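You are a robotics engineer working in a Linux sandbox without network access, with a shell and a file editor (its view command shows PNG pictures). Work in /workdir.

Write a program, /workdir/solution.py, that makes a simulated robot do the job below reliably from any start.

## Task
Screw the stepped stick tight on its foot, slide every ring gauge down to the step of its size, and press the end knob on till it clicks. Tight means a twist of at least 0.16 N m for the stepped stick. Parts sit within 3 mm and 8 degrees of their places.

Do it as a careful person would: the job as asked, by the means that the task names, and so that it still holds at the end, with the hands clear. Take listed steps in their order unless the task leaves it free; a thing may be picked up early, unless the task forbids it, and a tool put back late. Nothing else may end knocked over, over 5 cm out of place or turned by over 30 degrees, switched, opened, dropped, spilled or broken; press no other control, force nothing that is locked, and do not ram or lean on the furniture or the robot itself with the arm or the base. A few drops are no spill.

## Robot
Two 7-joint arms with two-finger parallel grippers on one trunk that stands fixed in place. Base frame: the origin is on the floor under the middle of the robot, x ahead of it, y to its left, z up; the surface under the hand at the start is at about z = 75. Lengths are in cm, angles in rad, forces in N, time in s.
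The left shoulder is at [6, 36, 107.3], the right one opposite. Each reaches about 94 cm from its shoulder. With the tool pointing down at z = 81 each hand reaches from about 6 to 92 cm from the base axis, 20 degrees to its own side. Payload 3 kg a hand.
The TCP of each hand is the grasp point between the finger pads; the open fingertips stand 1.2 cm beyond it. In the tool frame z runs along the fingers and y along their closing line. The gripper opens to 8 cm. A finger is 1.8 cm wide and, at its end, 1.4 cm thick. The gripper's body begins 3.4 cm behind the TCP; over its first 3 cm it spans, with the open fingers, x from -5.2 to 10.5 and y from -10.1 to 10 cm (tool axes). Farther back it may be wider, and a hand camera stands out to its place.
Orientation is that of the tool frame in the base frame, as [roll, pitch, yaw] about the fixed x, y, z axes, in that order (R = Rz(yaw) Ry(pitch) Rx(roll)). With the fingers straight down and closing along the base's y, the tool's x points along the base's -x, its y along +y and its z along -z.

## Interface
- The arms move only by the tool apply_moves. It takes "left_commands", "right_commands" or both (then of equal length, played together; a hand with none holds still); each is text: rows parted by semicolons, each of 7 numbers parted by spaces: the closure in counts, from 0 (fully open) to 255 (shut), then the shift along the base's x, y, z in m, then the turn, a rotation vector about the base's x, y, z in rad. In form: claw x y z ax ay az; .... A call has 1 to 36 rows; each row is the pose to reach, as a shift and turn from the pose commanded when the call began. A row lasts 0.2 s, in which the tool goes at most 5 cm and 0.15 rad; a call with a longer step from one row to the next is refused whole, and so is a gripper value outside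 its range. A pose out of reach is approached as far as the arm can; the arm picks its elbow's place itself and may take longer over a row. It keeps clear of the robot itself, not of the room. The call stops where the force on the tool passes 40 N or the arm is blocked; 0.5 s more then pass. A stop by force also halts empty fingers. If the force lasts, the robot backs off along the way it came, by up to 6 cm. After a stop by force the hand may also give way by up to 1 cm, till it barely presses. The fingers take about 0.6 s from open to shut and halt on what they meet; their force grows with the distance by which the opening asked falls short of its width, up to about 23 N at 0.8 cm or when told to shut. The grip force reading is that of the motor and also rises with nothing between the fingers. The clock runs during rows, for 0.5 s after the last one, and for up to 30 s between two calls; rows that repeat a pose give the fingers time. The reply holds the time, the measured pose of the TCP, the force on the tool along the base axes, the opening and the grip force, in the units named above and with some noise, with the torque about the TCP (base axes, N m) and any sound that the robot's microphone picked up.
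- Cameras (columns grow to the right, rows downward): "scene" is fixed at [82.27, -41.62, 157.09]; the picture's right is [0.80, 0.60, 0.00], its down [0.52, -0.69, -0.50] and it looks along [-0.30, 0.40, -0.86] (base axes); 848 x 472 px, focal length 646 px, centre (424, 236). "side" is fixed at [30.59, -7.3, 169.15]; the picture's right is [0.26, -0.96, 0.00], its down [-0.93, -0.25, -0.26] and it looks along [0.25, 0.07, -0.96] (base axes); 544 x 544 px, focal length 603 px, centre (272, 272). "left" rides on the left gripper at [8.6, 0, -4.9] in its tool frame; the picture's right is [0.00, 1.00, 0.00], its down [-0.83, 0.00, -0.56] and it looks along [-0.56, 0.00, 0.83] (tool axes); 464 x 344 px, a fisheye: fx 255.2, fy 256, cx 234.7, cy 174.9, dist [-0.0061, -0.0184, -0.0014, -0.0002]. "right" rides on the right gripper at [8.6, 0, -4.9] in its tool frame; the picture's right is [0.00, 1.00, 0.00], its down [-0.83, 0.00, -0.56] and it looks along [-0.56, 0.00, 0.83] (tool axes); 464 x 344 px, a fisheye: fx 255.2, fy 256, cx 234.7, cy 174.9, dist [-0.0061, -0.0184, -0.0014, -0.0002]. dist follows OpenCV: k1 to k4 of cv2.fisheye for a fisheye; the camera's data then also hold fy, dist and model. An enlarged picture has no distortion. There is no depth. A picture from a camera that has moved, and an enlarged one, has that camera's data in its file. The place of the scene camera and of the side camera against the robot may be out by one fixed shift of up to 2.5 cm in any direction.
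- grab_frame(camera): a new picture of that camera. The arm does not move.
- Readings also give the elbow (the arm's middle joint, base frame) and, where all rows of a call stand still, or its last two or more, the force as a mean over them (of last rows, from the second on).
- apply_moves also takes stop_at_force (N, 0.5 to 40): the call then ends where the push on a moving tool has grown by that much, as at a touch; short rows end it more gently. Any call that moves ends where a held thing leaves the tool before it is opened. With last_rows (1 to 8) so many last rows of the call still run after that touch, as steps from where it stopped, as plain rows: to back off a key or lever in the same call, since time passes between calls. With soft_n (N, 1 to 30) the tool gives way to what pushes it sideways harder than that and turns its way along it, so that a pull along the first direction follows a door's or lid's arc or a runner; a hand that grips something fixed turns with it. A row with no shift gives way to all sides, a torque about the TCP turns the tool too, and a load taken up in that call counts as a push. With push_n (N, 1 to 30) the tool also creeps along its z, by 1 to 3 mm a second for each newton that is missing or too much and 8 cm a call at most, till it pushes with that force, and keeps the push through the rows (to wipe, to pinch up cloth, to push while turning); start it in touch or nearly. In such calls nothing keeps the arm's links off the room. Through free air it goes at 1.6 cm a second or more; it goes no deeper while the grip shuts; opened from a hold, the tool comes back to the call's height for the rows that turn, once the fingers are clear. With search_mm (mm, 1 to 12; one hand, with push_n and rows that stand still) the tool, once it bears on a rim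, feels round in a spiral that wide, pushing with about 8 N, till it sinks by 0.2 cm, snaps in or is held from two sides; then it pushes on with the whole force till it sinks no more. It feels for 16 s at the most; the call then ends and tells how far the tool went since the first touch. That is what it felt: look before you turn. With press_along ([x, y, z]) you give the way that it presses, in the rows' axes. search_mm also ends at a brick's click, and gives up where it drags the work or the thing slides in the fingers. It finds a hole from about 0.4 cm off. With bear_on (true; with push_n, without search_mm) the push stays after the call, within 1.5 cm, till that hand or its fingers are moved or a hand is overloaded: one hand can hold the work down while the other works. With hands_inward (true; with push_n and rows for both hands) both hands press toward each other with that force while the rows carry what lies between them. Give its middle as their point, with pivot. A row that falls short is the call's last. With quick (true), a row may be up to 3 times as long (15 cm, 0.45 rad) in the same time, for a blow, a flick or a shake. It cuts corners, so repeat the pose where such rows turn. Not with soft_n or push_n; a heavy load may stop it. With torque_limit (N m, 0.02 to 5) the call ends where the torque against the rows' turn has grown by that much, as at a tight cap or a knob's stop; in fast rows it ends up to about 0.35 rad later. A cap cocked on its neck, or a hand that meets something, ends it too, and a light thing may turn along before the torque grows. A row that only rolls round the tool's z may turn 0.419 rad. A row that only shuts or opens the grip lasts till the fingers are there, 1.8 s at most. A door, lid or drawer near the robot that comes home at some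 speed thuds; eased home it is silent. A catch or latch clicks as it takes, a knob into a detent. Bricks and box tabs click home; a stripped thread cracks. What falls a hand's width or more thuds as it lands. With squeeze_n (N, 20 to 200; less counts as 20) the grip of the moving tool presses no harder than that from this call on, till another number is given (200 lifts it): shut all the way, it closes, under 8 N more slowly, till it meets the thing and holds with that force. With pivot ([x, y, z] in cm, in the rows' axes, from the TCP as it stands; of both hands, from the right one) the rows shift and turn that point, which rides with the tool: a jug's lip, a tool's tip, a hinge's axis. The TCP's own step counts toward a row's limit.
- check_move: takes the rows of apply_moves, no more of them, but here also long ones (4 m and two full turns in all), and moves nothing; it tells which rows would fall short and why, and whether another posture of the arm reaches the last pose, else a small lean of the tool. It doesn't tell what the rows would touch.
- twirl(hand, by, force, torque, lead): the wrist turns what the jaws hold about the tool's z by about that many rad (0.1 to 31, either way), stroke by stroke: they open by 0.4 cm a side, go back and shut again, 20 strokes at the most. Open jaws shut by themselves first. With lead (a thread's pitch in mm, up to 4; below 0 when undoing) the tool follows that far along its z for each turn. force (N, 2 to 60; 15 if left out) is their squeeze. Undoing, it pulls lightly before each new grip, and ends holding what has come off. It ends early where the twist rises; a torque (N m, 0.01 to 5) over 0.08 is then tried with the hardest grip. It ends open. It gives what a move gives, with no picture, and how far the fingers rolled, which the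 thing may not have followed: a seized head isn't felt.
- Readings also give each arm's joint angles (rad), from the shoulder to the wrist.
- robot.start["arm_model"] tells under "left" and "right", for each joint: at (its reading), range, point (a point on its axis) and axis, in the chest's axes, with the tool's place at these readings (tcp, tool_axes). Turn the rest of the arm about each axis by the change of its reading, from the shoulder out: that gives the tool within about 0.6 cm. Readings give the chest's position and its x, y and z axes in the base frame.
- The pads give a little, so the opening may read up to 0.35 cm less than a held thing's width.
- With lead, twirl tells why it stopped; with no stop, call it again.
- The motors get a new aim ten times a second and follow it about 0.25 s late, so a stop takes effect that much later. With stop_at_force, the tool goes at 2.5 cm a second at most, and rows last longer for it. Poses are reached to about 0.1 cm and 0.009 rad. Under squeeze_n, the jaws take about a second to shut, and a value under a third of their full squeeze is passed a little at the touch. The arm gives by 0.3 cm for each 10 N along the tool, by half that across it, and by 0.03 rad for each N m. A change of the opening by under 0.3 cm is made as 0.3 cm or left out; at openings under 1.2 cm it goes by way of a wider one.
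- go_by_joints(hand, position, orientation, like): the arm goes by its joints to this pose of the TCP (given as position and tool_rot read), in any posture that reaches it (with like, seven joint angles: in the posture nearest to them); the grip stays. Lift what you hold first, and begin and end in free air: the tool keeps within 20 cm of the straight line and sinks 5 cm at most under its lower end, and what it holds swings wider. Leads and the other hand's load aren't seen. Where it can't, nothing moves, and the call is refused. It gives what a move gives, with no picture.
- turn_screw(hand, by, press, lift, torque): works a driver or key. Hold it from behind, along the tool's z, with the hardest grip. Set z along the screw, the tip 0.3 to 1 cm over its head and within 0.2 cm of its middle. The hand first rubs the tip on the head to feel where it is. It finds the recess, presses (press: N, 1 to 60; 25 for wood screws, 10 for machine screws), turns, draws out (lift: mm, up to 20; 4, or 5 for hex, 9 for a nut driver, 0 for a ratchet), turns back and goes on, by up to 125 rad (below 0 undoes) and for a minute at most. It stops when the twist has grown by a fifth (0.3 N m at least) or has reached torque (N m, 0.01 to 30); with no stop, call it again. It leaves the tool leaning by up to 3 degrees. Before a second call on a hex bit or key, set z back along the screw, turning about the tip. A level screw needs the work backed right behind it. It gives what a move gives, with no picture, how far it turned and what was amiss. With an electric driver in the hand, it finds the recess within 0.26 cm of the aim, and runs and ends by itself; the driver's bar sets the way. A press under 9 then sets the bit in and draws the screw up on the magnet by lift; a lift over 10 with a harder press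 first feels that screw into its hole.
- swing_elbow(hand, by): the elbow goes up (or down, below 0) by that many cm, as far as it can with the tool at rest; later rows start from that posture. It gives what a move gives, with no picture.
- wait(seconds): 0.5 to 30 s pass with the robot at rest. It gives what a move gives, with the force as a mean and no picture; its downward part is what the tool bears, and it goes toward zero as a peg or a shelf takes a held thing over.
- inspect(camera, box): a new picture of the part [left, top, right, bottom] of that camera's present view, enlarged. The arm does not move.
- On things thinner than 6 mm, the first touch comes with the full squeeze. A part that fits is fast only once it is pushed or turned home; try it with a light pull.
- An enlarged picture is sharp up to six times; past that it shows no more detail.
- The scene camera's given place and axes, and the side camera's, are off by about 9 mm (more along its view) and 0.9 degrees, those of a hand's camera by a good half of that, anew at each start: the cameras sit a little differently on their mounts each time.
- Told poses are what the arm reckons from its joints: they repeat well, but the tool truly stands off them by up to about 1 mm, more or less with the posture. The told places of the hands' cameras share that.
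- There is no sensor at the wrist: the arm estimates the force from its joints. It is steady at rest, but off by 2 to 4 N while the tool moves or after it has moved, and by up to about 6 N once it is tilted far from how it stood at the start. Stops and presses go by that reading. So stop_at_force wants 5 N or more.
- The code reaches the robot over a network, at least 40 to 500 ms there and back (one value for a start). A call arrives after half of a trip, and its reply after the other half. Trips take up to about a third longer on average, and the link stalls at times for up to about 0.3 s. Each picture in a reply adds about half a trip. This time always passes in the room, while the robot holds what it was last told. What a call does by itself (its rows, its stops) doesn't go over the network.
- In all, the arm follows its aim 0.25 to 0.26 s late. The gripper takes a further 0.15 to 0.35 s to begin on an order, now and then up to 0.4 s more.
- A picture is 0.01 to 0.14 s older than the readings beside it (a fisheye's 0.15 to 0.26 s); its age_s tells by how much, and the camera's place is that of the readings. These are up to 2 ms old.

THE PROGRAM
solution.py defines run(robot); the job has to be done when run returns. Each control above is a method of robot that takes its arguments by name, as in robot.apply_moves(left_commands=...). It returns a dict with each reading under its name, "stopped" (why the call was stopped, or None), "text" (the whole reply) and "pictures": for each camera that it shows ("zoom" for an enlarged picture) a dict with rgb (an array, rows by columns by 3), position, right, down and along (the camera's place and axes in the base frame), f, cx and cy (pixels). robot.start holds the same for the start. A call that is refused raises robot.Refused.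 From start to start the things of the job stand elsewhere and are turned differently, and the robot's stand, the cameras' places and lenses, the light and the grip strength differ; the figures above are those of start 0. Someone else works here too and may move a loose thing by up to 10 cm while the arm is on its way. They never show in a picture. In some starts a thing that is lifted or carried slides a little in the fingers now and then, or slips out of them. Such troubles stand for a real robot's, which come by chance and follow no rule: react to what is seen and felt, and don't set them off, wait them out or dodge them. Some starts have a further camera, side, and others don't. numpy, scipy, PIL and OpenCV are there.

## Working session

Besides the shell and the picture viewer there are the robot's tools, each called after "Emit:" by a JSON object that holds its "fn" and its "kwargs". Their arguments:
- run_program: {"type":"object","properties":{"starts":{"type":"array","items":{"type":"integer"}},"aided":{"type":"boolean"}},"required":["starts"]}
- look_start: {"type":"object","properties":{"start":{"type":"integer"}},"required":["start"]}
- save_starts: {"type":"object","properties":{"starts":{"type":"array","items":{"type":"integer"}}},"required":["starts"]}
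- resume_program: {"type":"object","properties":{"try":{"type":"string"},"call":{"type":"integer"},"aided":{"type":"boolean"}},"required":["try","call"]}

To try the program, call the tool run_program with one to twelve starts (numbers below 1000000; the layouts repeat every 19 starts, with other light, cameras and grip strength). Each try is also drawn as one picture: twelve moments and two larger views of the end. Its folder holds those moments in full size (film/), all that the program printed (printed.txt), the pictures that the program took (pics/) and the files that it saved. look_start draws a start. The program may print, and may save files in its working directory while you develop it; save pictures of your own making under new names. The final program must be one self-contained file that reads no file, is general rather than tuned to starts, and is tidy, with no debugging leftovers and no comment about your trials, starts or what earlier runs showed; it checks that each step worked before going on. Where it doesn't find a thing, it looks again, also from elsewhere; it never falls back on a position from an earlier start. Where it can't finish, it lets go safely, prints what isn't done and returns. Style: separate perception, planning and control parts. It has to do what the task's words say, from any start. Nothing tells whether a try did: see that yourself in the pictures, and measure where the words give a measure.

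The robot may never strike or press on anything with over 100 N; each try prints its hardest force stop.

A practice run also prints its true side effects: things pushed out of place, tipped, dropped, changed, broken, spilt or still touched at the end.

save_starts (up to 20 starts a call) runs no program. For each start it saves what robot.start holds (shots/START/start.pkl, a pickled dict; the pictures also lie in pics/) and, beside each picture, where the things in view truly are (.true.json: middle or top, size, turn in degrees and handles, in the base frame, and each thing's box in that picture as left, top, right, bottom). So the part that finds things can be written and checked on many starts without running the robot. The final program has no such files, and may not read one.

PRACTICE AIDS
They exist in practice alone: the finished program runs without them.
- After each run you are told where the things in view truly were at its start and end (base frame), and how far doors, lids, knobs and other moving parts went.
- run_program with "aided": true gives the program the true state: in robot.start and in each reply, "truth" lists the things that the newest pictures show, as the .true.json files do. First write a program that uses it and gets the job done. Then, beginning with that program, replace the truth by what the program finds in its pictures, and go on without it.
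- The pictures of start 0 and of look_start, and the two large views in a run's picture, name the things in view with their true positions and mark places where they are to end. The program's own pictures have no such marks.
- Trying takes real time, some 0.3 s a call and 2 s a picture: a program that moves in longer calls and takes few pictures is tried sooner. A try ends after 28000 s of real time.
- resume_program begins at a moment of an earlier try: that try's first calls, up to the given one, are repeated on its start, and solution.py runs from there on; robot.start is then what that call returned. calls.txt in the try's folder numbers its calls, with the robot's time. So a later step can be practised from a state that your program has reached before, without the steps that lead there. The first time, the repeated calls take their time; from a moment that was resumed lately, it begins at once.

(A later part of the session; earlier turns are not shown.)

```bash
cd /workdir/dev; cat p0_head.py p1_geom.py p2_parts.py p3_view.py
```

```text
"""Assemble the gauge stand: screw on the stepped stick, slide the ring gauges down, press on the end knob.

The file has these parts: geometry, what is known of the parts and the gripper, perception, planning,
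control, and the job itself. Lengths are in cm and angles in rad unless a name says otherwise.
"""
import contextlib
import functools
import itertools
from dataclasses import dataclass, field, replace

import cv2
import numpy as np
from scipy import ndimage
from scipy.spatial.transform import Rotation


# ======================================================================================================
# Geometry
# ======================================================================================================

UP = np.array([0.0, 0.0, 1.0])
FINGERS_DOWN = np.diag([1.0, -1.0, -1.0])
STRETCHED_ELBOW = 0.55


def unit(v):
    v = np.asarray(v, float)
    return v / np.maximum(np.linalg.norm(v, axis=-1, keepdims=True), 1e-12)


def turn(vector):
    """Rotation matrix of a rotation vector."""
    return Rotation.from_rotvec(np.asarray(vector, float)).as_matrix()


def turn_vector(matrix):
    return Rotation.from_matrix(matrix).as_rotvec()


def turn_onto(a, b):
    """Shortest rotation that takes direction a onto direction b."""
    normal = np.cross(a, b)
    if np.linalg.norm(normal) < 1e-9:
        normal = across(a)[0]
    return turn(unit(normal) * angle_between(a, b))


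def angle_between(a, b):
    return float(np.arctan2(np.linalg.norm(np.cross(a, b)), np.dot(a, b)))


def across(axis):
    """Two unit vectors square to the axis; the first is level."""
    first = np.cross(UP, axis)
    first = unit(first) if np.linalg.norm(first) > 1e-6 else np.array([1.0, 0.0, 0.0])
    return first, np.cross(axis, first)


def wrap(angle):
    return (angle + np.pi) % (2 * np.pi) - np.pi


def level(heading):
    return np.array([np.cos(heading), np.sin(heading), 0.0])


def tool_axes(heading, tilt):
    """Fingers down, camera toward the heading, then tilted so that the camera's side rises."""
    return turn(np.multiply.outer(heading, UP)) @ FINGERS_DOWN @ turn(np.multiply.outer(tilt, [0.0, 1.0, 0.0]))


def all_pairs(first, second):
    """Every combination of two lists of degrees, as two arrays in rad."""
    return np.radians(np.array(list(itertools.product(first, second)), float).T)


@dataclass(frozen=True)
class Pose:
    p: np.ndarray
    R: np.ndarray

    def to_world(self, points):
        return np.asarray(points) @ self.R.T + self.p

    def to_local(self, points):
        return (np.asarray(points) - self.p) @ self.R

    def shifted(self, shift):
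        return Pose(self.p + shift, self.R)

    def swing_and_twist(self):
        """The tool's lean from straight down (a level rotation vector) and its heading before that lean."""
        lean = turn_onto(-UP, self.R[:, 2])
        x = lean.T @ self.R[:, 0]
        return turn_vector(lean), float(np.arctan2(x[1], x[0]))


def poses_between(start, goal, laps=0, step=4.0, step_angle=0.13):
    """Evenly spaced poses after start up to goal; laps adds whole turns about the upright."""
    swing0, twist0 = start.swing_and_twist()
    swing1, twist1 = goal.swing_and_twist()
    twist = wrap(twist1 - twist0) + 2 * np.pi * laps
    angle = np.linalg.norm(swing1 - swing0) + abs(twist)
    count = int(max(1, np.ceil(np.linalg.norm(goal.p - start.p) / step), np.ceil(angle / step_angle)))
    share = np.arange(1, count + 1)[:, None] / count
    axes = turn(swing0 + share * (swing1 - swing0)) @ turn((twist0 + share * twist) * UP) @ FINGERS_DOWN
    return [Pose(p, R) for p, R in zip(start.p + share * (goal.p - start.p), axes)]


class Kinematics:
    """One arm's joints, worked for many postures at a time."""

    def __init__(self, model, chest_position, chest_axes):
        chest = Pose(np.array(chest_position, float), np.array(chest_axes, float).T)
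        self.rest = np.array(model["at"], float)
        self.low, self.high = np.array(model["range"], float).T
        self.points = chest.to_world(model["point"])
        self.axes = unit(np.array(model["axis"], float) @ chest.R.T)
        axes = Rotation.from_matrix(chest.R @ np.array(model["tool_axes"], float).T).as_matrix()
        self.tool = Pose(chest.to_world(model["tcp"]), axes)
        self.shoulder = self.points[0]
        self.cross = np.array([np.cross(axis, np.eye(3)).T for axis in self.axes])

    def forward(self, joints):
        """For N postures: the TCP, the tool's axes, and each joint's point and axis."""
        delta = np.atleast_2d(joints) - self.rest
        R = np.broadcast_to(np.eye(3), (len(delta), 3, 3))
        shift = np.zeros((len(delta), 3))
        points, axes = np.empty((2, len(delta), 7, 3))
        for j, (point, axis, K) in enumerate(zip(self.points, self.axes, self.cross)):
            points[:, j], axes[:, j] = R @ point + shift, R @ axis
            angle = delta[:, j, None, None]
            R = R @ (np.eye(3) + np.sin(angle) * K + (1 - np.cos(angle)) * (K @ K))
            shift = points[:, j] - R @ point
        return R @ self.tool.p + shift, R @ self.tool.R, points, axes

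    def solve(self, positions, rotations, seeds, rounds=12):
        """Postures near the seeds for N poses, and whether each is reached."""
        joints = np.array(np.broadcast_to(seeds, (len(positions), 7)))
        for _ in range(rounds + 1):
            tcp, R, points, axes = self.forward(joints)
            miss = np.hstack([(positions - tcp) / 30, turn_vector(rotations @ R.transpose(0, 2, 1))])
            size = np.linalg.norm(miss, axis=1)
            if size.max() < 1e-3:
                break
            J = np.concatenate([np.cross(axes, tcp[:, None] - points) / 30, axes], axis=2)
            gain = np.linalg.solve(J.transpose(0, 2, 1) @ J + 2e-3 * np.eye(6), miss[..., None])
            step = (J @ gain)[..., 0]
            step *= np.minimum(1, 0.5 / np.maximum(np.abs(step).max(axis=1, keepdims=True), 1e-9))
            joints = np.clip(joints + step, self.low + 0.02, self.high - 0.02)
            joints[:, 3] = np.maximum(joints[:, 3], STRETCHED_ELBOW)
        return joints, size < 4e-3

    def slack(self, joints):
        """How far each posture is from a joint's end or a stretched elbow."""
        room = np.minimum(joints - self.low, self.high - joints).min(axis=-1)
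        return np.minimum(room, joints[..., 3] - STRETCHED_ELBOW)

    def elbow_up(self, positions, rotations):
        """Postures with the elbow up for N poses, and whether each is reached."""
        wrist = positions - 20 * rotations[:, :, 2] - self.shoulder
        bearing = np.arctan2(wrist[:, 1], wrist[:, 0])
        seeds = np.tile([0.0, 0.5, 0.0, 1.7, 0.0, 1.1, 0.0], (len(positions), 1))
        seeds[:, 0] = bearing * np.sign(self.axes[0, 2])
        _, R, _, axes = self.forward(seeds)
        lean = np.cross(R[:, :, 2], rotations[:, :, 2])
        cosine = np.sum(R[:, :, 2] * rotations[:, :, 2], axis=1)
        R = turn(unit(lean) * np.arccos(np.clip(cosine, -1, 1))[:, None]) @ R
        roll = np.arctan2(np.sum(R[:, :, 1] * rotations[:, :, 0], axis=1),
                          np.sum(R[:, :, 0] * rotations[:, :, 0], axis=1))
        middle = (self.low[6] + self.high[6]) / 2
        seeds[:, 6] = middle + wrap(roll * np.sign(self.axes[6] @ self.tool.R[:, 2]) - middle)
        return self.solve(positions, rotations, seeds, rounds=20)

    def swivelled(self, joints):
        """Postures with the tool where it is in this one, and the elbow ever farther to either side."""
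        seeds = joints + np.outer([-0.3, 0.3, -0.6, 0.6, -0.9, 0.9], [1, 0, -1, 0, 0, 0, 0])
        tcp, R, _, _ = self.forward(np.tile(joints, (len(seeds), 1)))
        postures, reached = self.solve(tcp, R, seeds)
        return postures[reached]

    def along(self, joints, path):
        """The postures along a path of poses, or None if the arm can't follow it."""
        postures = []
        for pose in path:
            joints, reached = self.solve(pose.p[None], pose.R[None], joints, rounds=6)
            if not reached[0]:
                return None
            postures.append(joints[0])
        return np.array(postures)


# ======================================================================================================
# What is known of the parts and the gripper
# ======================================================================================================

class Shape:
    """A turned shape, given by its profile as (height, radius) from its lower end.

    bore is the radius of a hole right through, grip the stretch of heights that the pads are to take,
    and seat the height on the stick at which its lower end belongs."""

    def __init__(self, name, profile, bore=0.0, grip=None, seat=None):
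        self.name, self.bore, self.grip, self.seat = name, bore, grip, seat
        self.profile = np.array(profile, float)
        self.slabs = np.array([(a[0], b[0], a[1], b[1]) for a, b in zip(profile, profile[1:]) if b[0] > a[0]])
        self.length = self.profile[-1, 0]
        self.radius = self.profile[:, 1].max()
        self.surface = self.points_apart(0.13)
        self.sparse_surface = self.points_apart(0.6)

    def radius_at(self, height):
        return float(np.interp(height, *self.profile.T))

    def height_at(self, radii):
        """How high the shape reaches at these distances from its axis."""
        heights = np.linspace(self.length, 0, 300)
        reach = np.maximum.accumulate(np.interp(heights, *self.profile.T))
        return np.append(heights, 0.0)[np.searchsorted(reach, radii)]

    def points_apart(self, spacing):
        corners = np.vstack([(0, self.bore), self.profile, (self.length, self.bore)])
        line = np.vstack([np.linspace(a, b, int(np.linalg.norm(b - a) / spacing) + 2)[1:]
                          for a, b in zip(corners, corners[1:])])
        return np.vstack([circle(radius, int(6.3 * radius / spacing) + 3) + UP * z for z, radius in line])


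def circle(radius, count):
    angle = np.linspace(0, 2 * np.pi, count, endpoint=False)
    return radius * np.stack([np.cos(angle), np.sin(angle), 0 * angle], axis=1)


TABLE = 75.0
COLLAR, STEP, STEP_COUNT, RING_HEIGHT = 1.8, 1.6, 7, 0.9
BOSS_TOP, STUD_TOP, THREAD_PITCH_MM = 1.6, 2.7, 1.25
BOARD_TOP, PEG_RADIUS = 1.0, 0.45
LEAFLET_TOP, LEAFLET_SLOPE = 27.0, 1.38

# The two wooden boards: their sides, the top of their pegs, and where pegs may stand whichever way round they lie.
BOARDS = [((16, 16), 1.6, [(x, y) for x in (-5.5, 0, 5.5) for y in (-5.5, 0, 5.5) if x or y]
           + [(-2.75, 0), (2.75, 0), (0, -2.75), (0, 2.75)]),
          ((8, 14), 2.0, [(0, -3.5), (0, 3.5)])]


def stick_profile():
    profile = [(0, 1.62), (0.08, 1.7), (COLLAR - 0.08, 1.7), (COLLAR, 1.62), (COLLAR, 1.165)]
    for k in range(STEP_COUNT):
        top, radius = COLLAR + STEP * (k + 1), 1.165 - 0.1 * k
        profile += [(top - 0.1, radius), (top, radius - 0.1)]
    return profile + [(13.0, 0.35), (13.8, 0.35), (13.9, 0.25)]


FOOT = Shape("foot", [(0, 4.8), (0.65, 4.8), (0.8, 4.65), (0.8, 2.1), (BOSS_TOP - 0.1, 2.1), (BOSS_TOP, 2.0),
                      (BOSS_TOP, 0.4), (STUD_TOP, 0.4)])
STICK = Shape("stepped stick", stick_profile(), grip=(11.9, 12.9), seat=0.0)
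STICK_BALANCE = (3.9, 4.9)
KNOB = Shape("end knob", [(0, 0.95), (1.45, 0.95), (1.6, 0.85), (1.68, 0.68), (1.85, 0.3), (1.9, 0.1)],
             grip=(0.8, 1.45), seat=13.0)
RINGS = [Shape(f"{colour} ring gauge", [(0, 1.47 - 0.1 * k), (RING_HEIGHT, 1.47 - 0.1 * k)], bore=1.2 - 0.1 * k,
               grip=(0.0, RING_HEIGHT), seat=COLLAR + STEP * k)
         for k, colour in enumerate(["blue", "orange", "green", "purple", "yellow", "red", "teal"])]
LOOSE = [STICK, *RINGS, KNOB]


def hull_points(sections, spacing):
    """Points on the skin of a body whose sections are rectangles (z, x from, x to, y from, y to)."""
    sections = np.array(sections, float)
    layers = np.vstack([np.linspace(a, b, int(np.abs(b - a).max() / spacing) + 2)
                        for a, b in zip(sections, sections[1:])])
    points = []
    for k, (z, x0, x1, y0, y1) in enumerate(layers):
        xs, ys = (np.linspace(a, b, 2 * int(abs(b - a) / spacing / 2 + 0.9) + 1) for a, b in ((x0, x1), (y0, y1)))
        points += [(x, y, z) for x in xs for y in ys if k == 0 or x in (x0, x1) or y in (y0, y1)]
    return np.unique(np.array(points), axis=0)


HAND_BODY = np.vstack([
    hull_points([(-3.4, -1.3, 1.3, -10, 10), (-4.7, -1.9, 1.9, -10, 10), (-8, -2.6, 2.6, -10, 10),
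                 (-10, -3.1, 3.1, -10, 10)], 1.0),                                          # housing
    hull_points([(-3.8, -5.2, -2.8, -1.8, 1.8), (-7.6, -5.2, -2.8, -1.8, 1.8)], 0.7),       # box at its back
    hull_points([(-3.3, 8.6, 9.3, -1.5, 1.5), (-5.3, 6.8, 10.6, -1.5, 1.5), (-7.3, 8, 8.8, -1.5, 1.5)], 0.7),
    hull_points([(-5.9, 7.4, 8.6, -0.6, 0.6), (-9.6, 2.0, 3.2, -0.6, 0.6)], 0.6),           # camera and its stalk
    *(circle(5.5, 30) - UP * depth for depth in np.arange(11.0, 28.0, 1.5))])               # wrist

# Balls around the forearm: how far along it from the elbow, and their radius.
FOREARM = [(0.0, 11.5), (0.35, 7.0), (0.7, 7.0), (1.0, 6.5)]


@functools.lru_cache(maxsize=None)
def finger_points(opening, shut_to=None):
    """Points on both fingers at an opening, and on the way they go when they shut to a narrower one."""
    inner, outer = (shut_to or opening) / 2, opening / 2
    one = hull_points([(1.2, -0.7, 0.7, inner, outer + 1.4), (1.0, -0.9, 0.9, inner, outer + 1.4),
                       (-0.6, -0.9, 0.9, inner, outer + 1.5), (-2.0, -1.0, 1.0, inner + 1.0, outer + 2.6),
                       (-3.4, -1.0, 1.0, inner + 1.0, outer + 2.6)], 0.45)
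    return np.vstack([one, one * (1, -1, 1)])


def on_pads(points):
    """Which points (tool frame) lie well within the pads, seen along the closing line."""
    x, z = np.abs(points[..., 0]), np.abs(points[..., 2] - 0.3)
    return (x < 0.78) & (z < 0.78) & (x + z < 1.4)

# ======================================================================================================
# Perception: pictures and parts
# ======================================================================================================

class Mount:
    """How a camera truly sits against its told place, and the colour cast of its pictures.

    offset is what the arm that carries it must add to its told positions to agree with the other arm."""

    def __init__(self):
        self.error = np.zeros(6)
        self.offset = np.zeros(3)
        self.cast = np.zeros(2)

    def correct(self, told, extra=0.0):
        error = self.error + extra
        return Pose(told.to_world(error[:3]) + self.offset, told.R @ turn(error[3:]))


def camera_pose(picture):
    axes = np.array([picture["right"], picture["down"], picture["along"]], float).T
    return Pose(np.array(picture["position"], float), Rotation.from_matrix(axes).as_matrix())


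class View:
    """A picture without distortion, and its camera."""

    def __init__(self, rgb, told, focal, centre, mount):
        self.rgb, self.told, self.focal, self.mount = rgb, told, focal, mount
        self.centre = np.array(centre, float) - 0.5
        self.size = np.array(rgb.shape[1::-1])
        self.maps = {}

    @property
    def pose(self):
        return self.mount.correct(self.told)

    def project(self, points, pose=None):
        local = (pose or self.pose).to_local(points)
        flat, depth = local[..., :2], local[..., 2:]
        return np.where(depth > 0.5, flat / np.maximum(depth, 0.5), 50.0) * self.focal + self.centre

    def rays(self, pixels):
        image = (np.asarray(pixels, float) - self.centre) / self.focal
        return unit(np.concatenate([image, np.ones(image.shape[:-1] + (1,))], axis=-1)) @ self.pose.R.T

    def at_height(self, pixels, z):
        rays, eye = self.rays(pixels), self.pose.p
        return eye + rays * ((z - eye[2]) / np.minimum(rays[..., 2:], -1e-3))

    def inside(self, pixels, border=0):
        return np.all((pixels >= border) & (pixels <= self.size - 1 - border), axis=-1)

    def scale_at(self, point):
        """Pixels to the cm at a point."""
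        return self.focal / self.pose.to_local(point)[2]


def once_per_view(make):
    """Keep the map that a function makes of a view with that view."""
    @functools.wraps(make)
    def kept(view, *arguments):
        if (make, arguments) not in view.maps:
            view.maps[make, arguments] = make(view, *arguments)
        return view.maps[make, arguments]
    return kept


def sample(image, pixels):
    """The image's values at any array of pixel places."""
    pixels = np.asarray(pixels, np.float32)
    flat = pixels.reshape(-1, 2)
    padded = np.resize(flat, (-(-len(flat) // 1024), 1024, 2))
    values = cv2.remap(image, padded, None, cv2.INTER_LINEAR, borderMode=cv2.BORDER_REPLICATE)
    return values.reshape((-1,) + image.shape[2:])[:len(flat)].reshape(pixels.shape[:-1] + image.shape[2:])


@dataclass(frozen=True)
class Part:
    """A turned part at a place: its shape, the middle of its lower end and its axis."""
    shape: Shape
    origin: np.ndarray
    axis: np.ndarray

    @classmethod
    def around(cls, shape, middle, axis):
        return cls(shape, middle - axis * shape.length / 2, axis)

    def at(self, height):
        return self.origin + height * self.axis

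    @property
    def middle(self):
        return self.at(self.shape.length / 2)

    @property
    def tilt(self):
        return angle_between(self.axis, UP)

    @property
    def lies(self):
        return self.tilt > 0.6

    @property
    def frame(self):
        return Pose(self.origin, np.array([*across(self.axis), self.axis]).T)

    def flipped(self):
        return Part.around(self.shape, self.middle, -self.axis)

    def moved(self, change):
        """Shifted by the first three numbers and leaned about its middle by the last two."""
        return Part.around(self.shape, self.middle + change[:3], unit(self.axis + change[3:] @ across(self.axis)))

    def seen_from(self, pose):
        return Part(self.shape, pose.to_local(self.origin), self.axis @ pose.R)

    def carried_by(self, pose):
        return Part(self.shape, pose.to_world(self.origin), pose.R @ self.axis)

    def hit_by(self, starts, rays):
        """Which of the rays meet the part."""
        frame = self.frame
        starts, rays = frame.to_local(starts)[..., None, :], (rays @ frame.R)[..., None, :]
        z, dz = starts[..., 2], np.where(np.abs(rays[..., 2]) < 1e-6, 1e-6, rays[..., 2])
        a, b, c = (np.sum((u * v)[..., :2], axis=-1) for u, v in ((rays, rays), (rays, starts), (starts, starts)))
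        low, high, r_low, r_high = self.shape.slabs.T
        enter, leave = np.maximum(np.sort([(low - z) / dz, (high - z) / dz], axis=0), 0)
        slope = (r_high - r_low) / (high - low)
        r, dr = r_low + slope * (z - low), slope * dz
        A, B, C = a - dr ** 2, b - r * dr, c - r ** 2
        nearest = np.clip(-B / np.where(np.abs(A) < 1e-9, 1e-9, A), enter, leave)
        within = np.any([(A * t + 2 * B) * t + C < 0 for t in (enter, leave, nearest)], axis=0)
        beside_bore = np.any([(a * t + 2 * b) * t + c > self.shape.bore ** 2 for t in (enter, leave)], axis=0)
        return np.any(within & beside_bore & (leave > enter), axis=-1)

    def rim_points(self, rims, spacing):
        """Points on rims, the rim's direction at each, and the direction that leads off the material."""
        frame = self.frame
        circles = [circle(1.0, int(np.clip(6.3 * radius / spacing, 16, 120))) @ frame.R.T for _, radius in rims]
        points = np.vstack([self.at(z) + radius * out for (z, radius), out in zip(rims, circles)])
        off = np.vstack([out * (-1 if radius == self.shape.bore else 1) for (_, radius), out in zip(rims, circles)])
        return points, np.cross(self.axis, off), off

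    def silhouette(self, eye, spacing=0.12):
        """Points of the part's outline as seen from the eye, and the outward direction at each."""
        start = eye - self.origin
        height = start @ self.axis
        distance = max(np.linalg.norm(start - height * self.axis), 1e-6)
        toward = unit(start - height * self.axis)
        holes = [(0, self.shape.bore), (self.shape.length, self.shape.bore)] if self.shape.bore else []
        points, tangents, _ = ([rows] for rows in self.rim_points([*self.shape.profile, *holes], spacing))
        for low, high, r_low, r_high in self.shape.slabs:
            slope = (r_high - r_low) / (high - low)
            cosine = (r_low + slope * (height - low)) / distance
            count = int((high - low) * distance / np.linalg.norm(start) / spacing)
            if abs(cosine) < 1 and count:
                z = low + (high - low) * (np.arange(count)[:, None] + 0.5) / count
                for sign in (1, -1):
                    out = cosine * toward + sign * np.sqrt(1 - cosine ** 2) * np.cross(self.axis, toward)
                    points.append(self.origin + z * self.axis + (r_low + slope * (z - low)) * out)
                    tangents.append(np.tile(self.axis + slope * out, (count, 1)))
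        points, tangents = np.vstack(points), np.vstack(tangents)
        normals = unit(np.cross(points - eye, tangents))
        ahead, behind = (self.hit_by(eye, unit(points + nudge * normals - eye)) for nudge in (0.004, -0.004))
        normals[ahead] *= -1
        return points[ahead != behind], normals[ahead != behind]

    def visible_rims(self, eye, rims, spacing=0.12):
        """The points of these rims that the eye sees, and the direction off the material at each."""
        points, tangents, off = self.rim_points(rims, spacing)
        back = unit(eye - points)
        normals = unit(np.cross(back, tangents))
        normals *= np.sign(np.sum(normals * off, axis=1))[:, None]
        seen = ~self.hit_by(points + 0.01 * back + 0.005 * off, back)
        return points[seen], normals[seen]
```

```bash
cd /workdir/dev; cat p4_colour.py p5_fit.py p6_find.py
```

```text
# ======================================================================================================
# Perception: colours
# ======================================================================================================

TABLE_TINT = np.array([0.26, -0.29])
USUAL_BRIGHTNESS = 95.0

# For each ring: in which direction (degrees) its tint lies from the table's, within how much, and how far at least.
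RING_TINTS = dict(zip(RINGS, [(130, 18, 0.62), (299, 16, 0.25), (215, 22, 0.3), (68, 20, 0.3), (263, 18, 0.25),
                              (0, 22, 0.3), (175, 14, 0.45)]))


def ramp(value, zero, one):
    return np.clip((value - zero) / (one - zero), 0, 1).astype(np.float32)


@once_per_view
def smooth(view):
    return cv2.GaussianBlur(view.rgb.astype(np.float32), (0, 0), 0.8)


def raw_tint(colour):
    """Red and blue against green, in logarithms: it does not change with shade, and grey is zero."""
    log = np.log(colour + 6)
    return log[..., [0, 2]] - log[..., [1]]


def colour_cast(view):
    """The cast of a camera, from a picture that shows mostly table."""
    tints, cast = raw_tint(smooth(view)).reshape(-1, 2) - TABLE_TINT, np.zeros(2)
    for spread in (0.22, 0.12, 0.06, 0.05):
        near = tints[np.linalg.norm(tints - cast, axis=1) < spread]
        cast = np.median(near, axis=0) if len(near) else cast
    return cast


@once_per_view
def tint(view):
    return (raw_tint(smooth(view)) - view.mount.cast).astype(np.float32)


@once_per_view
def off_wood(view):
    """For each pixel how far its tint is from the table's, and in which direction (degrees)."""
    a, b = np.moveaxis(tint(view) - TABLE_TINT, -1, 0)
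    return np.hypot(a, b), np.degrees(np.arctan2(b, a))


@once_per_view
def table_brightness(view):
    green = smooth(view)[..., 1]
    wood = green[(off_wood(view)[0] < 0.06) & (green > 35)]
    return np.median(wood) if len(wood) > 4000 else USUAL_BRIGHTNESS


@once_per_view
def lightness(view):
    """Brightness with the table's in this picture as 1."""
    return smooth(view)[..., 1] / table_brightness(view)


@once_per_view
def greyness(view):
    return ramp(np.linalg.norm(tint(view), axis=-1), 0.30, 0.17)


@once_per_view
def looks_wooden(view):
    coloured = ramp(np.linalg.norm(tint(view), axis=-1), 0.22, 0.28)
    return coloured * ramp(off_wood(view)[0], 0.27, 0.2) * ramp(lightness(view), 0.12, 0.22)


@once_per_view
def looks_dark(view):
    dull = ramp(np.linalg.norm(tint(view), axis=-1), 0.5, 0.4)
    return np.maximum(greyness(view) * ramp(lightness(view), 1.5, 1.1), dull * ramp(lightness(view), 0.55, 0.35))


@once_per_view
def looks_metal(view):
    return greyness(view) * ramp(lightness(view), 0.5, 0.9)


@once_per_view
def has_tint_of(view, ring):
    direction, spread, least = RING_TINTS[ring]
    distance, angle = off_wood(view)
    return ramp(distance, least - 0.1, least + 0.05) * ramp(np.abs((angle - direction + 180) % 360 - 180),
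                                                            spread + 8, spread - 2)


@once_per_view
def looks_like(view, shape):
    """For each pixel how much it looks like the part; of a ring, the bright face most."""
    if shape in RING_TINTS:
        tinted, brightness = has_tint_of(view, shape), smooth(view).max(axis=-1)
        face = np.percentile(brightness[tinted > 0.5], 90) if (tinted > 0.5).any() else 255
        return tinted * ramp(brightness, -0.3 * face, face)
    if shape is KNOB:
        return looks_dark(view) * ramp(lightness(view), 1.3, 0.2)
    return looks_metal(view) if shape is STICK else looks_dark(view)

# ======================================================================================================
# Perception: fitting a part to the edges in pictures
# ======================================================================================================

def expected_edges(part, eye):
    """Where the part should show edges, and the direction off the part at each."""
    shape = part.shape
    if shape is STICK and not part.lies:
        # Upright, its sides mirror the table; only the collar's top and the chamfers stand out.
        return part.visible_rims(eye, [(low, wide) for low, _, wide, narrow in shape.slabs if narrow < wide])
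    points, outward = part.silhouette(eye)
    if shape.bore:
        face = shape.length if (eye - part.middle) @ part.axis > 0 else 0.0
        rim, off = part.visible_rims(eye, [(face, shape.radius), (face, shape.bore)])
        far = np.abs((points - part.at(face)) @ part.axis) > 0.01
        points, outward = np.vstack([points[far], rim]), np.vstack([outward[far], off])
    return points, outward


@dataclass
class Edges:
    """Points of a part (in its own frame) with the picture's edges found for them."""
    view: View
    local: np.ndarray
    pixels: np.ndarray
    normals: np.ndarray
    scale: float
    sought: int

    def misses(self, frame, camera):
        """How far each point lies from its edge, in cm at the part."""
        shown = self.view.project(frame.to_world(self.local), camera)
        return np.sum((shown - self.pixels) * self.normals, axis=1) / self.scale


def find_edges(view, part, reach, others):
    """Seek the picture's edge within reach of each place where one is expected and no other part hides it."""
    camera, scale = view.pose, view.scale_at(part.middle)
    points, outward = expected_edges(part, camera.p)
    pixels = view.project(points, camera)
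    normals = unit(view.project(points + 0.02 * outward, camera) - pixels)
    keep = view.inside(pixels, 4)
    for other in others:
        keep &= ~other.hit_by(points, unit(camera.p - points))
    points, pixels, normals = points[keep], pixels[keep], normals[keep]
    if len(points) < 8:
        return None
    span = int(np.ceil(max(2.0, reach * scale)))
    offsets = np.arange(-span - 3, span + 4)
    lines = pixels[:, None] + offsets[:, None] * normals[:, None]
    colour, like = sample(smooth(view), lines), sample(looks_like(view, part.shape), lines)
    contrast = np.linalg.norm(colour[:, 4:-2] - colour[:, 2:-4], axis=-1)
    leaving = np.clip(like[:, :-6] + like[:, 1:-5] - like[:, 5:-1] - like[:, 6:], 0, None) / 2
    score = contrast / (contrast + 25) * leaving * np.exp(-0.5 * (offsets[3:-3] / span) ** 2)
    best, rows = score.argmax(axis=1), np.arange(len(points))
    found = score[rows, best] > 0.04
    padded = np.pad(contrast, ((0, 0), (2, 2)))
    best = best + 1 + np.argmax([padded[rows, best + k] for k in (1, 2, 3)], axis=0)
    before, peak, after = (padded[rows, best + k] for k in (-1, 0, 1))
    fine = np.clip((after - before) / (2 * np.maximum(2 * peak - before - after, 1e-6)), -1, 1)
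    pixels = pixels + (best - 2 - span + fine)[:, None] * normals
    return Edges(view, part.frame.to_local(points[found]), pixels[found], normals[found], scale, len(points))


def fit_part(part, views, reaches, freedom=(1, 1, 1, 0.5, 0.5), others=(), mount=None):
    """Move the part till it lies on the edges in all views, seeking them ever nearer (reaches).

    freedom is how far each of its three shifts and two leans may be off (0: not at all). With a mount, the
    camera's error is fitted along. Gives the part, and the share of its expected edges that were met."""
    first, share = part, 0.0
    spread = np.concatenate([freedom, [0.5, 0.5, 1.0] + [0.012] * 3 if mount else np.zeros(6)])
    free = np.flatnonzero(spread)
    for reach in reaches:
        edges = [e for e in (find_edges(view, part, reach, others) for view in views) if e is not None]
        if sum(len(e.pixels) for e in edges) < 10:
            return part, 0.0
        frame, middle, sideways = part.frame, part.middle, np.array(across(part.axis))
        so_far = np.concatenate([middle - first.middle, sideways @ (part.axis - first.axis),
                                 mount.error if mount else np.zeros(6)])

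        def misses(change):
            lean = turn(np.cross(part.axis, change[3:5] @ sideways))
            moved = Pose(middle + change[:3] + lean @ (frame.p - middle), lean @ frame.R)
            return np.concatenate([e.misses(moved, e.view.mount.correct(e.view.told, change[5:])) for e in edges])

        miss = misses(np.zeros(11))
        J = np.array([(misses(np.eye(11)[k] * 1e-4) - miss) / 1e-4 for k in free]).T
        grain = np.concatenate([np.full(len(e.pixels), max(0.012, 0.7 / e.scale)) for e in edges])
        step = np.zeros(len(free))
        for width in (1.0, 0.5, 0.3, 0.2, 0.2):
            noise = np.maximum(grain, reach * width)
            weight = 0.1 / (1 + ((miss + J @ step) / noise) ** 2) ** 2 / noise ** 2
            step = -np.linalg.solve(J.T @ (J * weight[:, None]) + np.diag(spread[free] ** -2.0),
                                    J.T @ (weight * miss) + so_far[free] / spread[free] ** 2)
        change = np.zeros(11)
        change[free] = step
        part = part.moved(change[:5])
        if mount:
            mount.error = mount.error + change[5:]
        share = np.sum(np.abs(miss + J @ step) < np.clip(2 * grain, 0.04, 0.1)) / sum(e.sought for e in edges)
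    return part, float(share)


def slide_to_shoulders(stick, views, reach):
    """Move a lying stick along its axis till its shoulders lie on the dark lines across it in the views.

    Gives the stick, and how plainly the lines and both ends show there (0 to 1)."""
    heights, shifts = np.arange(-4.0, STICK.length + 4.0, 0.04), np.arange(-reach, reach, 0.04)
    shoulders = COLLAR + STEP * np.arange(1, STEP_COUNT + 1) - 0.05
    lines, ends = [], []
    for view in views:
        toward = unit(np.cross(stick.axis, np.cross(view.pose.p - stick.middle, stick.axis)))
        front = turn(np.outer(np.linspace(-0.6, 0.6, 9), stick.axis)) @ toward
        radii = np.interp(heights, *STICK.profile.T)
        pixels = view.project(stick.at(heights[:, None, None]) + radii[:, None, None] * front)
        seen = view.inside(pixels).all(axis=1)
        light = np.log(sample(lightness(view), pixels) + 0.05)
        dip = np.median(ndimage.median_filter(light, (17, 1)) - light, axis=1)
        dip = ndimage.gaussian_filter1d(np.clip(dip / 0.15, 0, 1), 1.0)
        metal = sample(looks_metal(view), pixels).mean(axis=1)

        def read(values, places):
            return np.interp(np.add.outer(shifts, places), heights, np.where(seen, values, np.nan))

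        lines.append(read(dip, shoulders))
        ends += [read(metal, [0.3, 0.8]) - read(metal, [-0.6, -1.1]),
                 read(metal, [13.2, 13.6]) - read(metal, [14.4, 14.9])]
    lines, ends = (np.ma.masked_invalid(np.hstack(rows)).mean(axis=1).filled(0) for rows in (lines, ends))
    score = (0.2 + 0.8 * lines) * np.clip(0.3 + ends, 0.1, 1.0)
    return replace(stick, origin=stick.at(shifts[score.argmax()])), float(score.max())

# ======================================================================================================
# Perception: finding things on the table
# ======================================================================================================

class Grid:
    """Cells over the table: rows run along x, columns along y."""

    CORNER, EXTENT = np.array([24.0, -78.0]), np.array([82.0, 156.0])

    def __init__(self, scale):
        self.scale = scale
        self.shape = tuple((self.EXTENT * scale).astype(int))

    def pixel_of(self, points):
        return ((np.asarray(points)[..., :2] - self.CORNER) * self.scale)[..., ::-1]

    def point_at(self, pixels, height=0.0):
        flat = np.asarray(pixels, float)[..., ::-1] / self.scale + self.CORNER
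        return np.concatenate([flat, np.full(flat.shape[:-1] + (1,), TABLE + height)], axis=-1)

    def points(self, height=0.0):
        return self.point_at(np.moveaxis(np.indices(self.shape)[::-1], 0, -1), height)

    def disc(self, radius):
        size = 2 * round(radius * self.scale) + 1
        return cv2.getStructuringElement(cv2.MORPH_ELLIPSE, (size, size))


class Overview:
    """The pictures from one station, laid out on the table's plane. The later ones cover the earlier."""

    grid = Grid(8)

    def __init__(self, views):
        self.mount, self.eye, self.maps = views[0].mount, views[0].pose.p, {}
        self.rgb = np.zeros(self.grid.shape + (3,), np.float32)
        points = self.grid.points()
        for view in views:
            pixels = view.project(points)
            seen = view.inside(pixels, 2)
            self.rgb[seen] = sample(view.rgb, pixels[seen]) * (USUAL_BRIGHTNESS / table_brightness(view))

    def pixel_of(self, points):
        """Where points above the table show."""
        rays = points - self.eye
        return self.grid.pixel_of(self.eye + rays * (TABLE - self.eye[2]) / rays[..., 2:])

    def point_at(self, pixel, height):
        """The point at a height above the table that shows at a pixel."""
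        below = self.grid.point_at(pixel)
        return below + (self.eye - below) * height / (self.eye[2] - TABLE)


def dilated(mask, disc):
    return cv2.dilate(mask.astype(np.uint8), disc) > 0


def eroded(mask, disc):
    return cv2.erode(mask.astype(np.uint8), disc) > 0


def blobs(mask, least):
    """The pixels of each patch of a mask that has at least so many, the largest first."""
    _, labels, stats, _ = cv2.connectedComponentsWithStats(mask.astype(np.uint8))
    found = [np.argwhere(labels[top:top + height, left:left + width] == k)[:, ::-1] + (left, top)
             for k, (left, top, width, height, area) in enumerate(stats) if k and area >= least]
    return sorted(found, key=len, reverse=True)


def peaks(score, least, apart, count):
    """The best pixels of a score map, so far apart."""
    score, found = np.array(score, np.float32), []
    while len(found) < count and score.max() > least:
        found.append(cv2.minMaxLoc(score)[3])
        cv2.circle(score, found[-1], int(apart), least - 1.0, -1)
    return found


def mean_between(image, inner, outer):
    """For each pixel of an overview's map the mean over the band between two radii about it."""
    reach = int(outer * Overview.grid.scale)
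    radius = np.hypot(*np.mgrid[-reach:reach + 1, -reach:reach + 1]) / Overview.grid.scale
    band = ((radius >= inner) & (radius <= outer)).astype(np.float32)
    return cv2.filter2D(image.astype(np.float32), -1, band / band.sum())


@once_per_view
def on_table(overview):
    """Where the table shows, or something small that lies on it."""
    wood = eroded(looks_wooden(overview) > 0.5, overview.grid.disc(0.25))
    labels = ndimage.label(wood)[0]
    table = labels == np.argmax(np.bincount(labels[wood], minlength=2))
    bridged = dilated(table, overview.grid.disc(2.5))
    bridged[[0, -1]] = bridged[:, [0, -1]] = False
    return eroded(ndimage.binary_fill_holes(bridged), overview.grid.disc(2.2))


def guess_foot(overviews):
    """The dark disc with wood around it."""
    scores = [mean_between(looks_dark(o), 0, 4.5) * mean_between(looks_wooden(o), 5.3, 6.5) * on_table(o)
              for o in overviews]
    overview, score = max(zip(overviews, scores), key=lambda pair: pair[1].max())
    for pixel in peaks(score, 0.35, 1, 1):
        return Part(FOOT, overview.point_at(pixel, 0.5) - 0.5 * UP, UP)
    return None


def guess_ring(overview, ring):
    grid, found = overview.grid, []
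    tinted = (has_tint_of(overview, ring) > 0.5) & on_table(overview)
    joined = eroded(dilated(tinted, grid.disc(0.4)), grid.disc(0.4))
    for pixels in blobs(joined, 0.35 * grid.scale ** 2):
        centre, radius = cv2.minEnclosingCircle(pixels.astype(np.float32))
        if 0.55 * ring.radius < radius / grid.scale < ring.radius + 1.0:
            found.append(Part.around(ring, overview.point_at(centre, 0.7), UP))
    return found[:2]


def standing_out(image, radius):
    """By how much a spot of this radius is higher in a map than nearly all that is around it."""
    patch = mean_between(image, 0, 0.4)
    steps = (circle(radius + 1.0, 12)[:, :2] * Overview.grid.scale).astype(int)
    return mean_between(image, 0, radius) - np.sort([np.roll(patch, step, axis=(0, 1)) for step in steps], axis=0)[-3]


def over_foot(overview, foot, rim):
    places = np.moveaxis(np.indices(overview.grid.shape)[::-1], 0, -1)
    return np.linalg.norm(places - overview.pixel_of(foot.at(0.5)), axis=-1) < (FOOT.radius + rim) * overview.grid.scale


def guess_knob(overview, foot):
    """Small dark grey spots. Over the foot, which is dark too, spots that are darker still."""
    apart = 2.5 * overview.grid.scale
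    alone = standing_out(looks_dark(overview), 0.85) * on_table(overview)
    darker = standing_out(-np.log(np.clip(lightness(overview), 0.15, 1.0)), 0.85) * over_foot(overview, foot, 1.5)
    darker *= mean_between(looks_dark(overview), 0, 0.85) > 0.75
    return [Part.around(KNOB, overview.point_at(pixel, height), UP)
            for score, least, height in ((alone, 0.25, 1.0), (darker, 0.12, 1.6))
            for pixel in peaks(score, least, apart, 2)]


def guess_stick(overview, foot):
    """Grey tapering streaks. Over the foot, which is grey too, only what is bright counts."""
    grey = ramp(off_wood(overview)[0], 0.08, 0.2) * ramp(np.linalg.norm(tint(overview), axis=-1), 0.38, 0.28)
    grey *= ramp(lightness(overview) - 0.7 * over_foot(overview, foot, 0.6), 0.4, 0.7)
    coarse = Grid(overview.grid.scale // 2)
    grey, allowed = (cv2.resize(m.astype(np.float32), coarse.shape[::-1], interpolation=cv2.INTER_AREA)
                     for m in (grey, on_table(overview)))
    x, y = np.mgrid[-9 * coarse.scale:9 * coarse.scale + 1, -9 * coarse.scale:9 * coarse.scale + 1] / coarse.scale
    headings, scores = np.radians(np.arange(0, 360, 6)), []
    for heading in headings:
        height = x * np.cos(heading) + y * np.sin(heading) + STICK.length / 2
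        outside = np.abs(y * np.cos(heading) - x * np.sin(heading)) - np.interp(height, *STICK.profile.T)
        outside = np.maximum(outside, np.abs(height - STICK.length / 2) - STICK.length / 2)
        body, around = outside < 0, (outside > 0.4) & (outside < 1.6)
        scores.append(cv2.filter2D(grey, -1, (body / body.sum() - 1.3 * around / around.sum()).astype(np.float32)))
    best = np.argmax(scores, axis=0)
    return [Part.around(STICK, overview.point_at(2 * np.array(pixel) + 0.5, 1.5), level(headings[best[pixel[::-1]]]))
            for pixel in peaks(np.max(scores, axis=0) * allowed, 0.15, 6 * coarse.scale, 2)]


def guess(overview, shape, foot):
    """Rough places where a loose part may be, the likeliest first."""
    if shape is STICK:
        return guess_stick(overview, foot)
    return guess_knob(overview, foot) if shape is KNOB else guess_ring(overview, shape)


def sharpest_views(views, point, radius):
    """For each place of a camera the view that shows a ball about a point largest."""
    best = {}
    for view in sorted(views, key=lambda view: view.focal):
        if view.inside(view.project(point), radius * view.scale_at(point)):
            best[tuple(np.round(view.told.p))] = view
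    return list(best.values())


SETTLING = (0.9, 0.6, 0.35, 0.2, 0.12, 0.08)
LEVEL = (1, 1, 0, 0, 0)

# Tilt (degrees) and height of the middle of the lying stick, with either end on the table or on something low.
STICK_RESTS = [(96, 1.2), (90, 1.65), (101, 1.7), (85, 2.2), (96, 2.2)]


def lying_stick(rough, tilt, height):
    axis = np.sin(np.radians(tilt)) * unit(rough.axis * (1, 1, 0)) + np.cos(np.radians(tilt)) * UP
    return Part.around(STICK, np.append(rough.middle[:2], TABLE + height), axis)


def settle_stick(rough, views, others):
    """The lying stick fitted to the views at its height and tilt, and how well it fits."""
    stick, _ = fit_part(rough, views, SETTLING[:3], (1, 1, 0, 0.2, 0), others)
    stick, _ = slide_to_shoulders(stick, views, 2.4)
    stick, share = fit_part(stick, views, SETTLING[2:], (1, 1, 0, 0.2, 0), others)
    stick, plainness = slide_to_shoulders(stick, views, 0.8)
    return stick, np.sqrt(share * plainness)


def settle(rough, views, others, freedom):
    """A ring or the knob fitted to the views, and how well it fits."""
    part, share = fit_part(rough, views, SETTLING, freedom, others)
    if part.shape is KNOB and share:
        body = part.middle + 0.5 * np.vstack([np.eye(3), -np.eye(3)])
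        share *= np.mean([sample(looks_dark(view), view.project(body)) for view in views])
    return part, share


def flat_on(ground, part):
    """A part stood upright on what lies under it."""
    top = np.median(ground.top_under(part.middle + circle(0.8 * part.shape.radius, 12), 0.0))
    return Part(part.shape, np.append(part.middle[:2], top), UP)


def out_of_table(part):
    """A part lifted so far that none of it lies under the table's top."""
    depth = TABLE - part.frame.to_world(part.shape.sparse_surface)[:, 2].min()
    return replace(part, origin=part.origin + max(depth, 0.0) * UP)


def other_ways_to_lie(rough):
    """How else a ring or the knob may lie about a rough place."""
    leans = [(0, 1), (90, 8)] if rough.shape is KNOB else [(0, 1), (30, 6), (60, 6), (88, 4)]
    return [Part.around(rough.shape, rough.middle + 0.2 * UP, turn(np.radians(lean) * way) @ UP)
            for lean, count in leans for way in circle(1.0, count)]


def best_of(fits):
    return max(fits, key=lambda fit: fit[1], default=(None, 0.0))


def fit_near(rough, views, ground, others):
    """How a part lies near a rough place, and how well that fits the views."""
    views = sharpest_views(views, rough.middle, rough.shape.length / 2 + 1.0)
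    if not views:
        return rough, 0.0
    if rough.shape is STICK and rough.lies:
        return best_of(settle_stick(lying_stick(rough, *rest), views, others) for rest in STICK_RESTS)
    flat = rough
    for _ in range(2):
        flat, share = settle(flat_on(ground, flat), views, others, LEVEL)
    if share > 0.75 or rough.shape is STICK:
        return flat, share
    other, better = best_of(settle(way, views, others, (1, 1, 1, 0.5, 0.5)) for way in other_ways_to_lie(rough))
    differs = other.tilt > 0.2 or other.middle[2] > flat.middle[2] + 0.5
    return (out_of_table(other), better) if differs and better > share + 0.08 else (flat, share)


def locate(roughs, views, ground, others):
    """The place near any of the rough ones where a part fits the views best, and how well it fits."""
    return best_of(fit_near(rough, views, ground, others) for k, rough in enumerate(roughs)
                   if all(np.linalg.norm(rough.origin - earlier.origin) > 0.6 for earlier in roughs[:k]))
```

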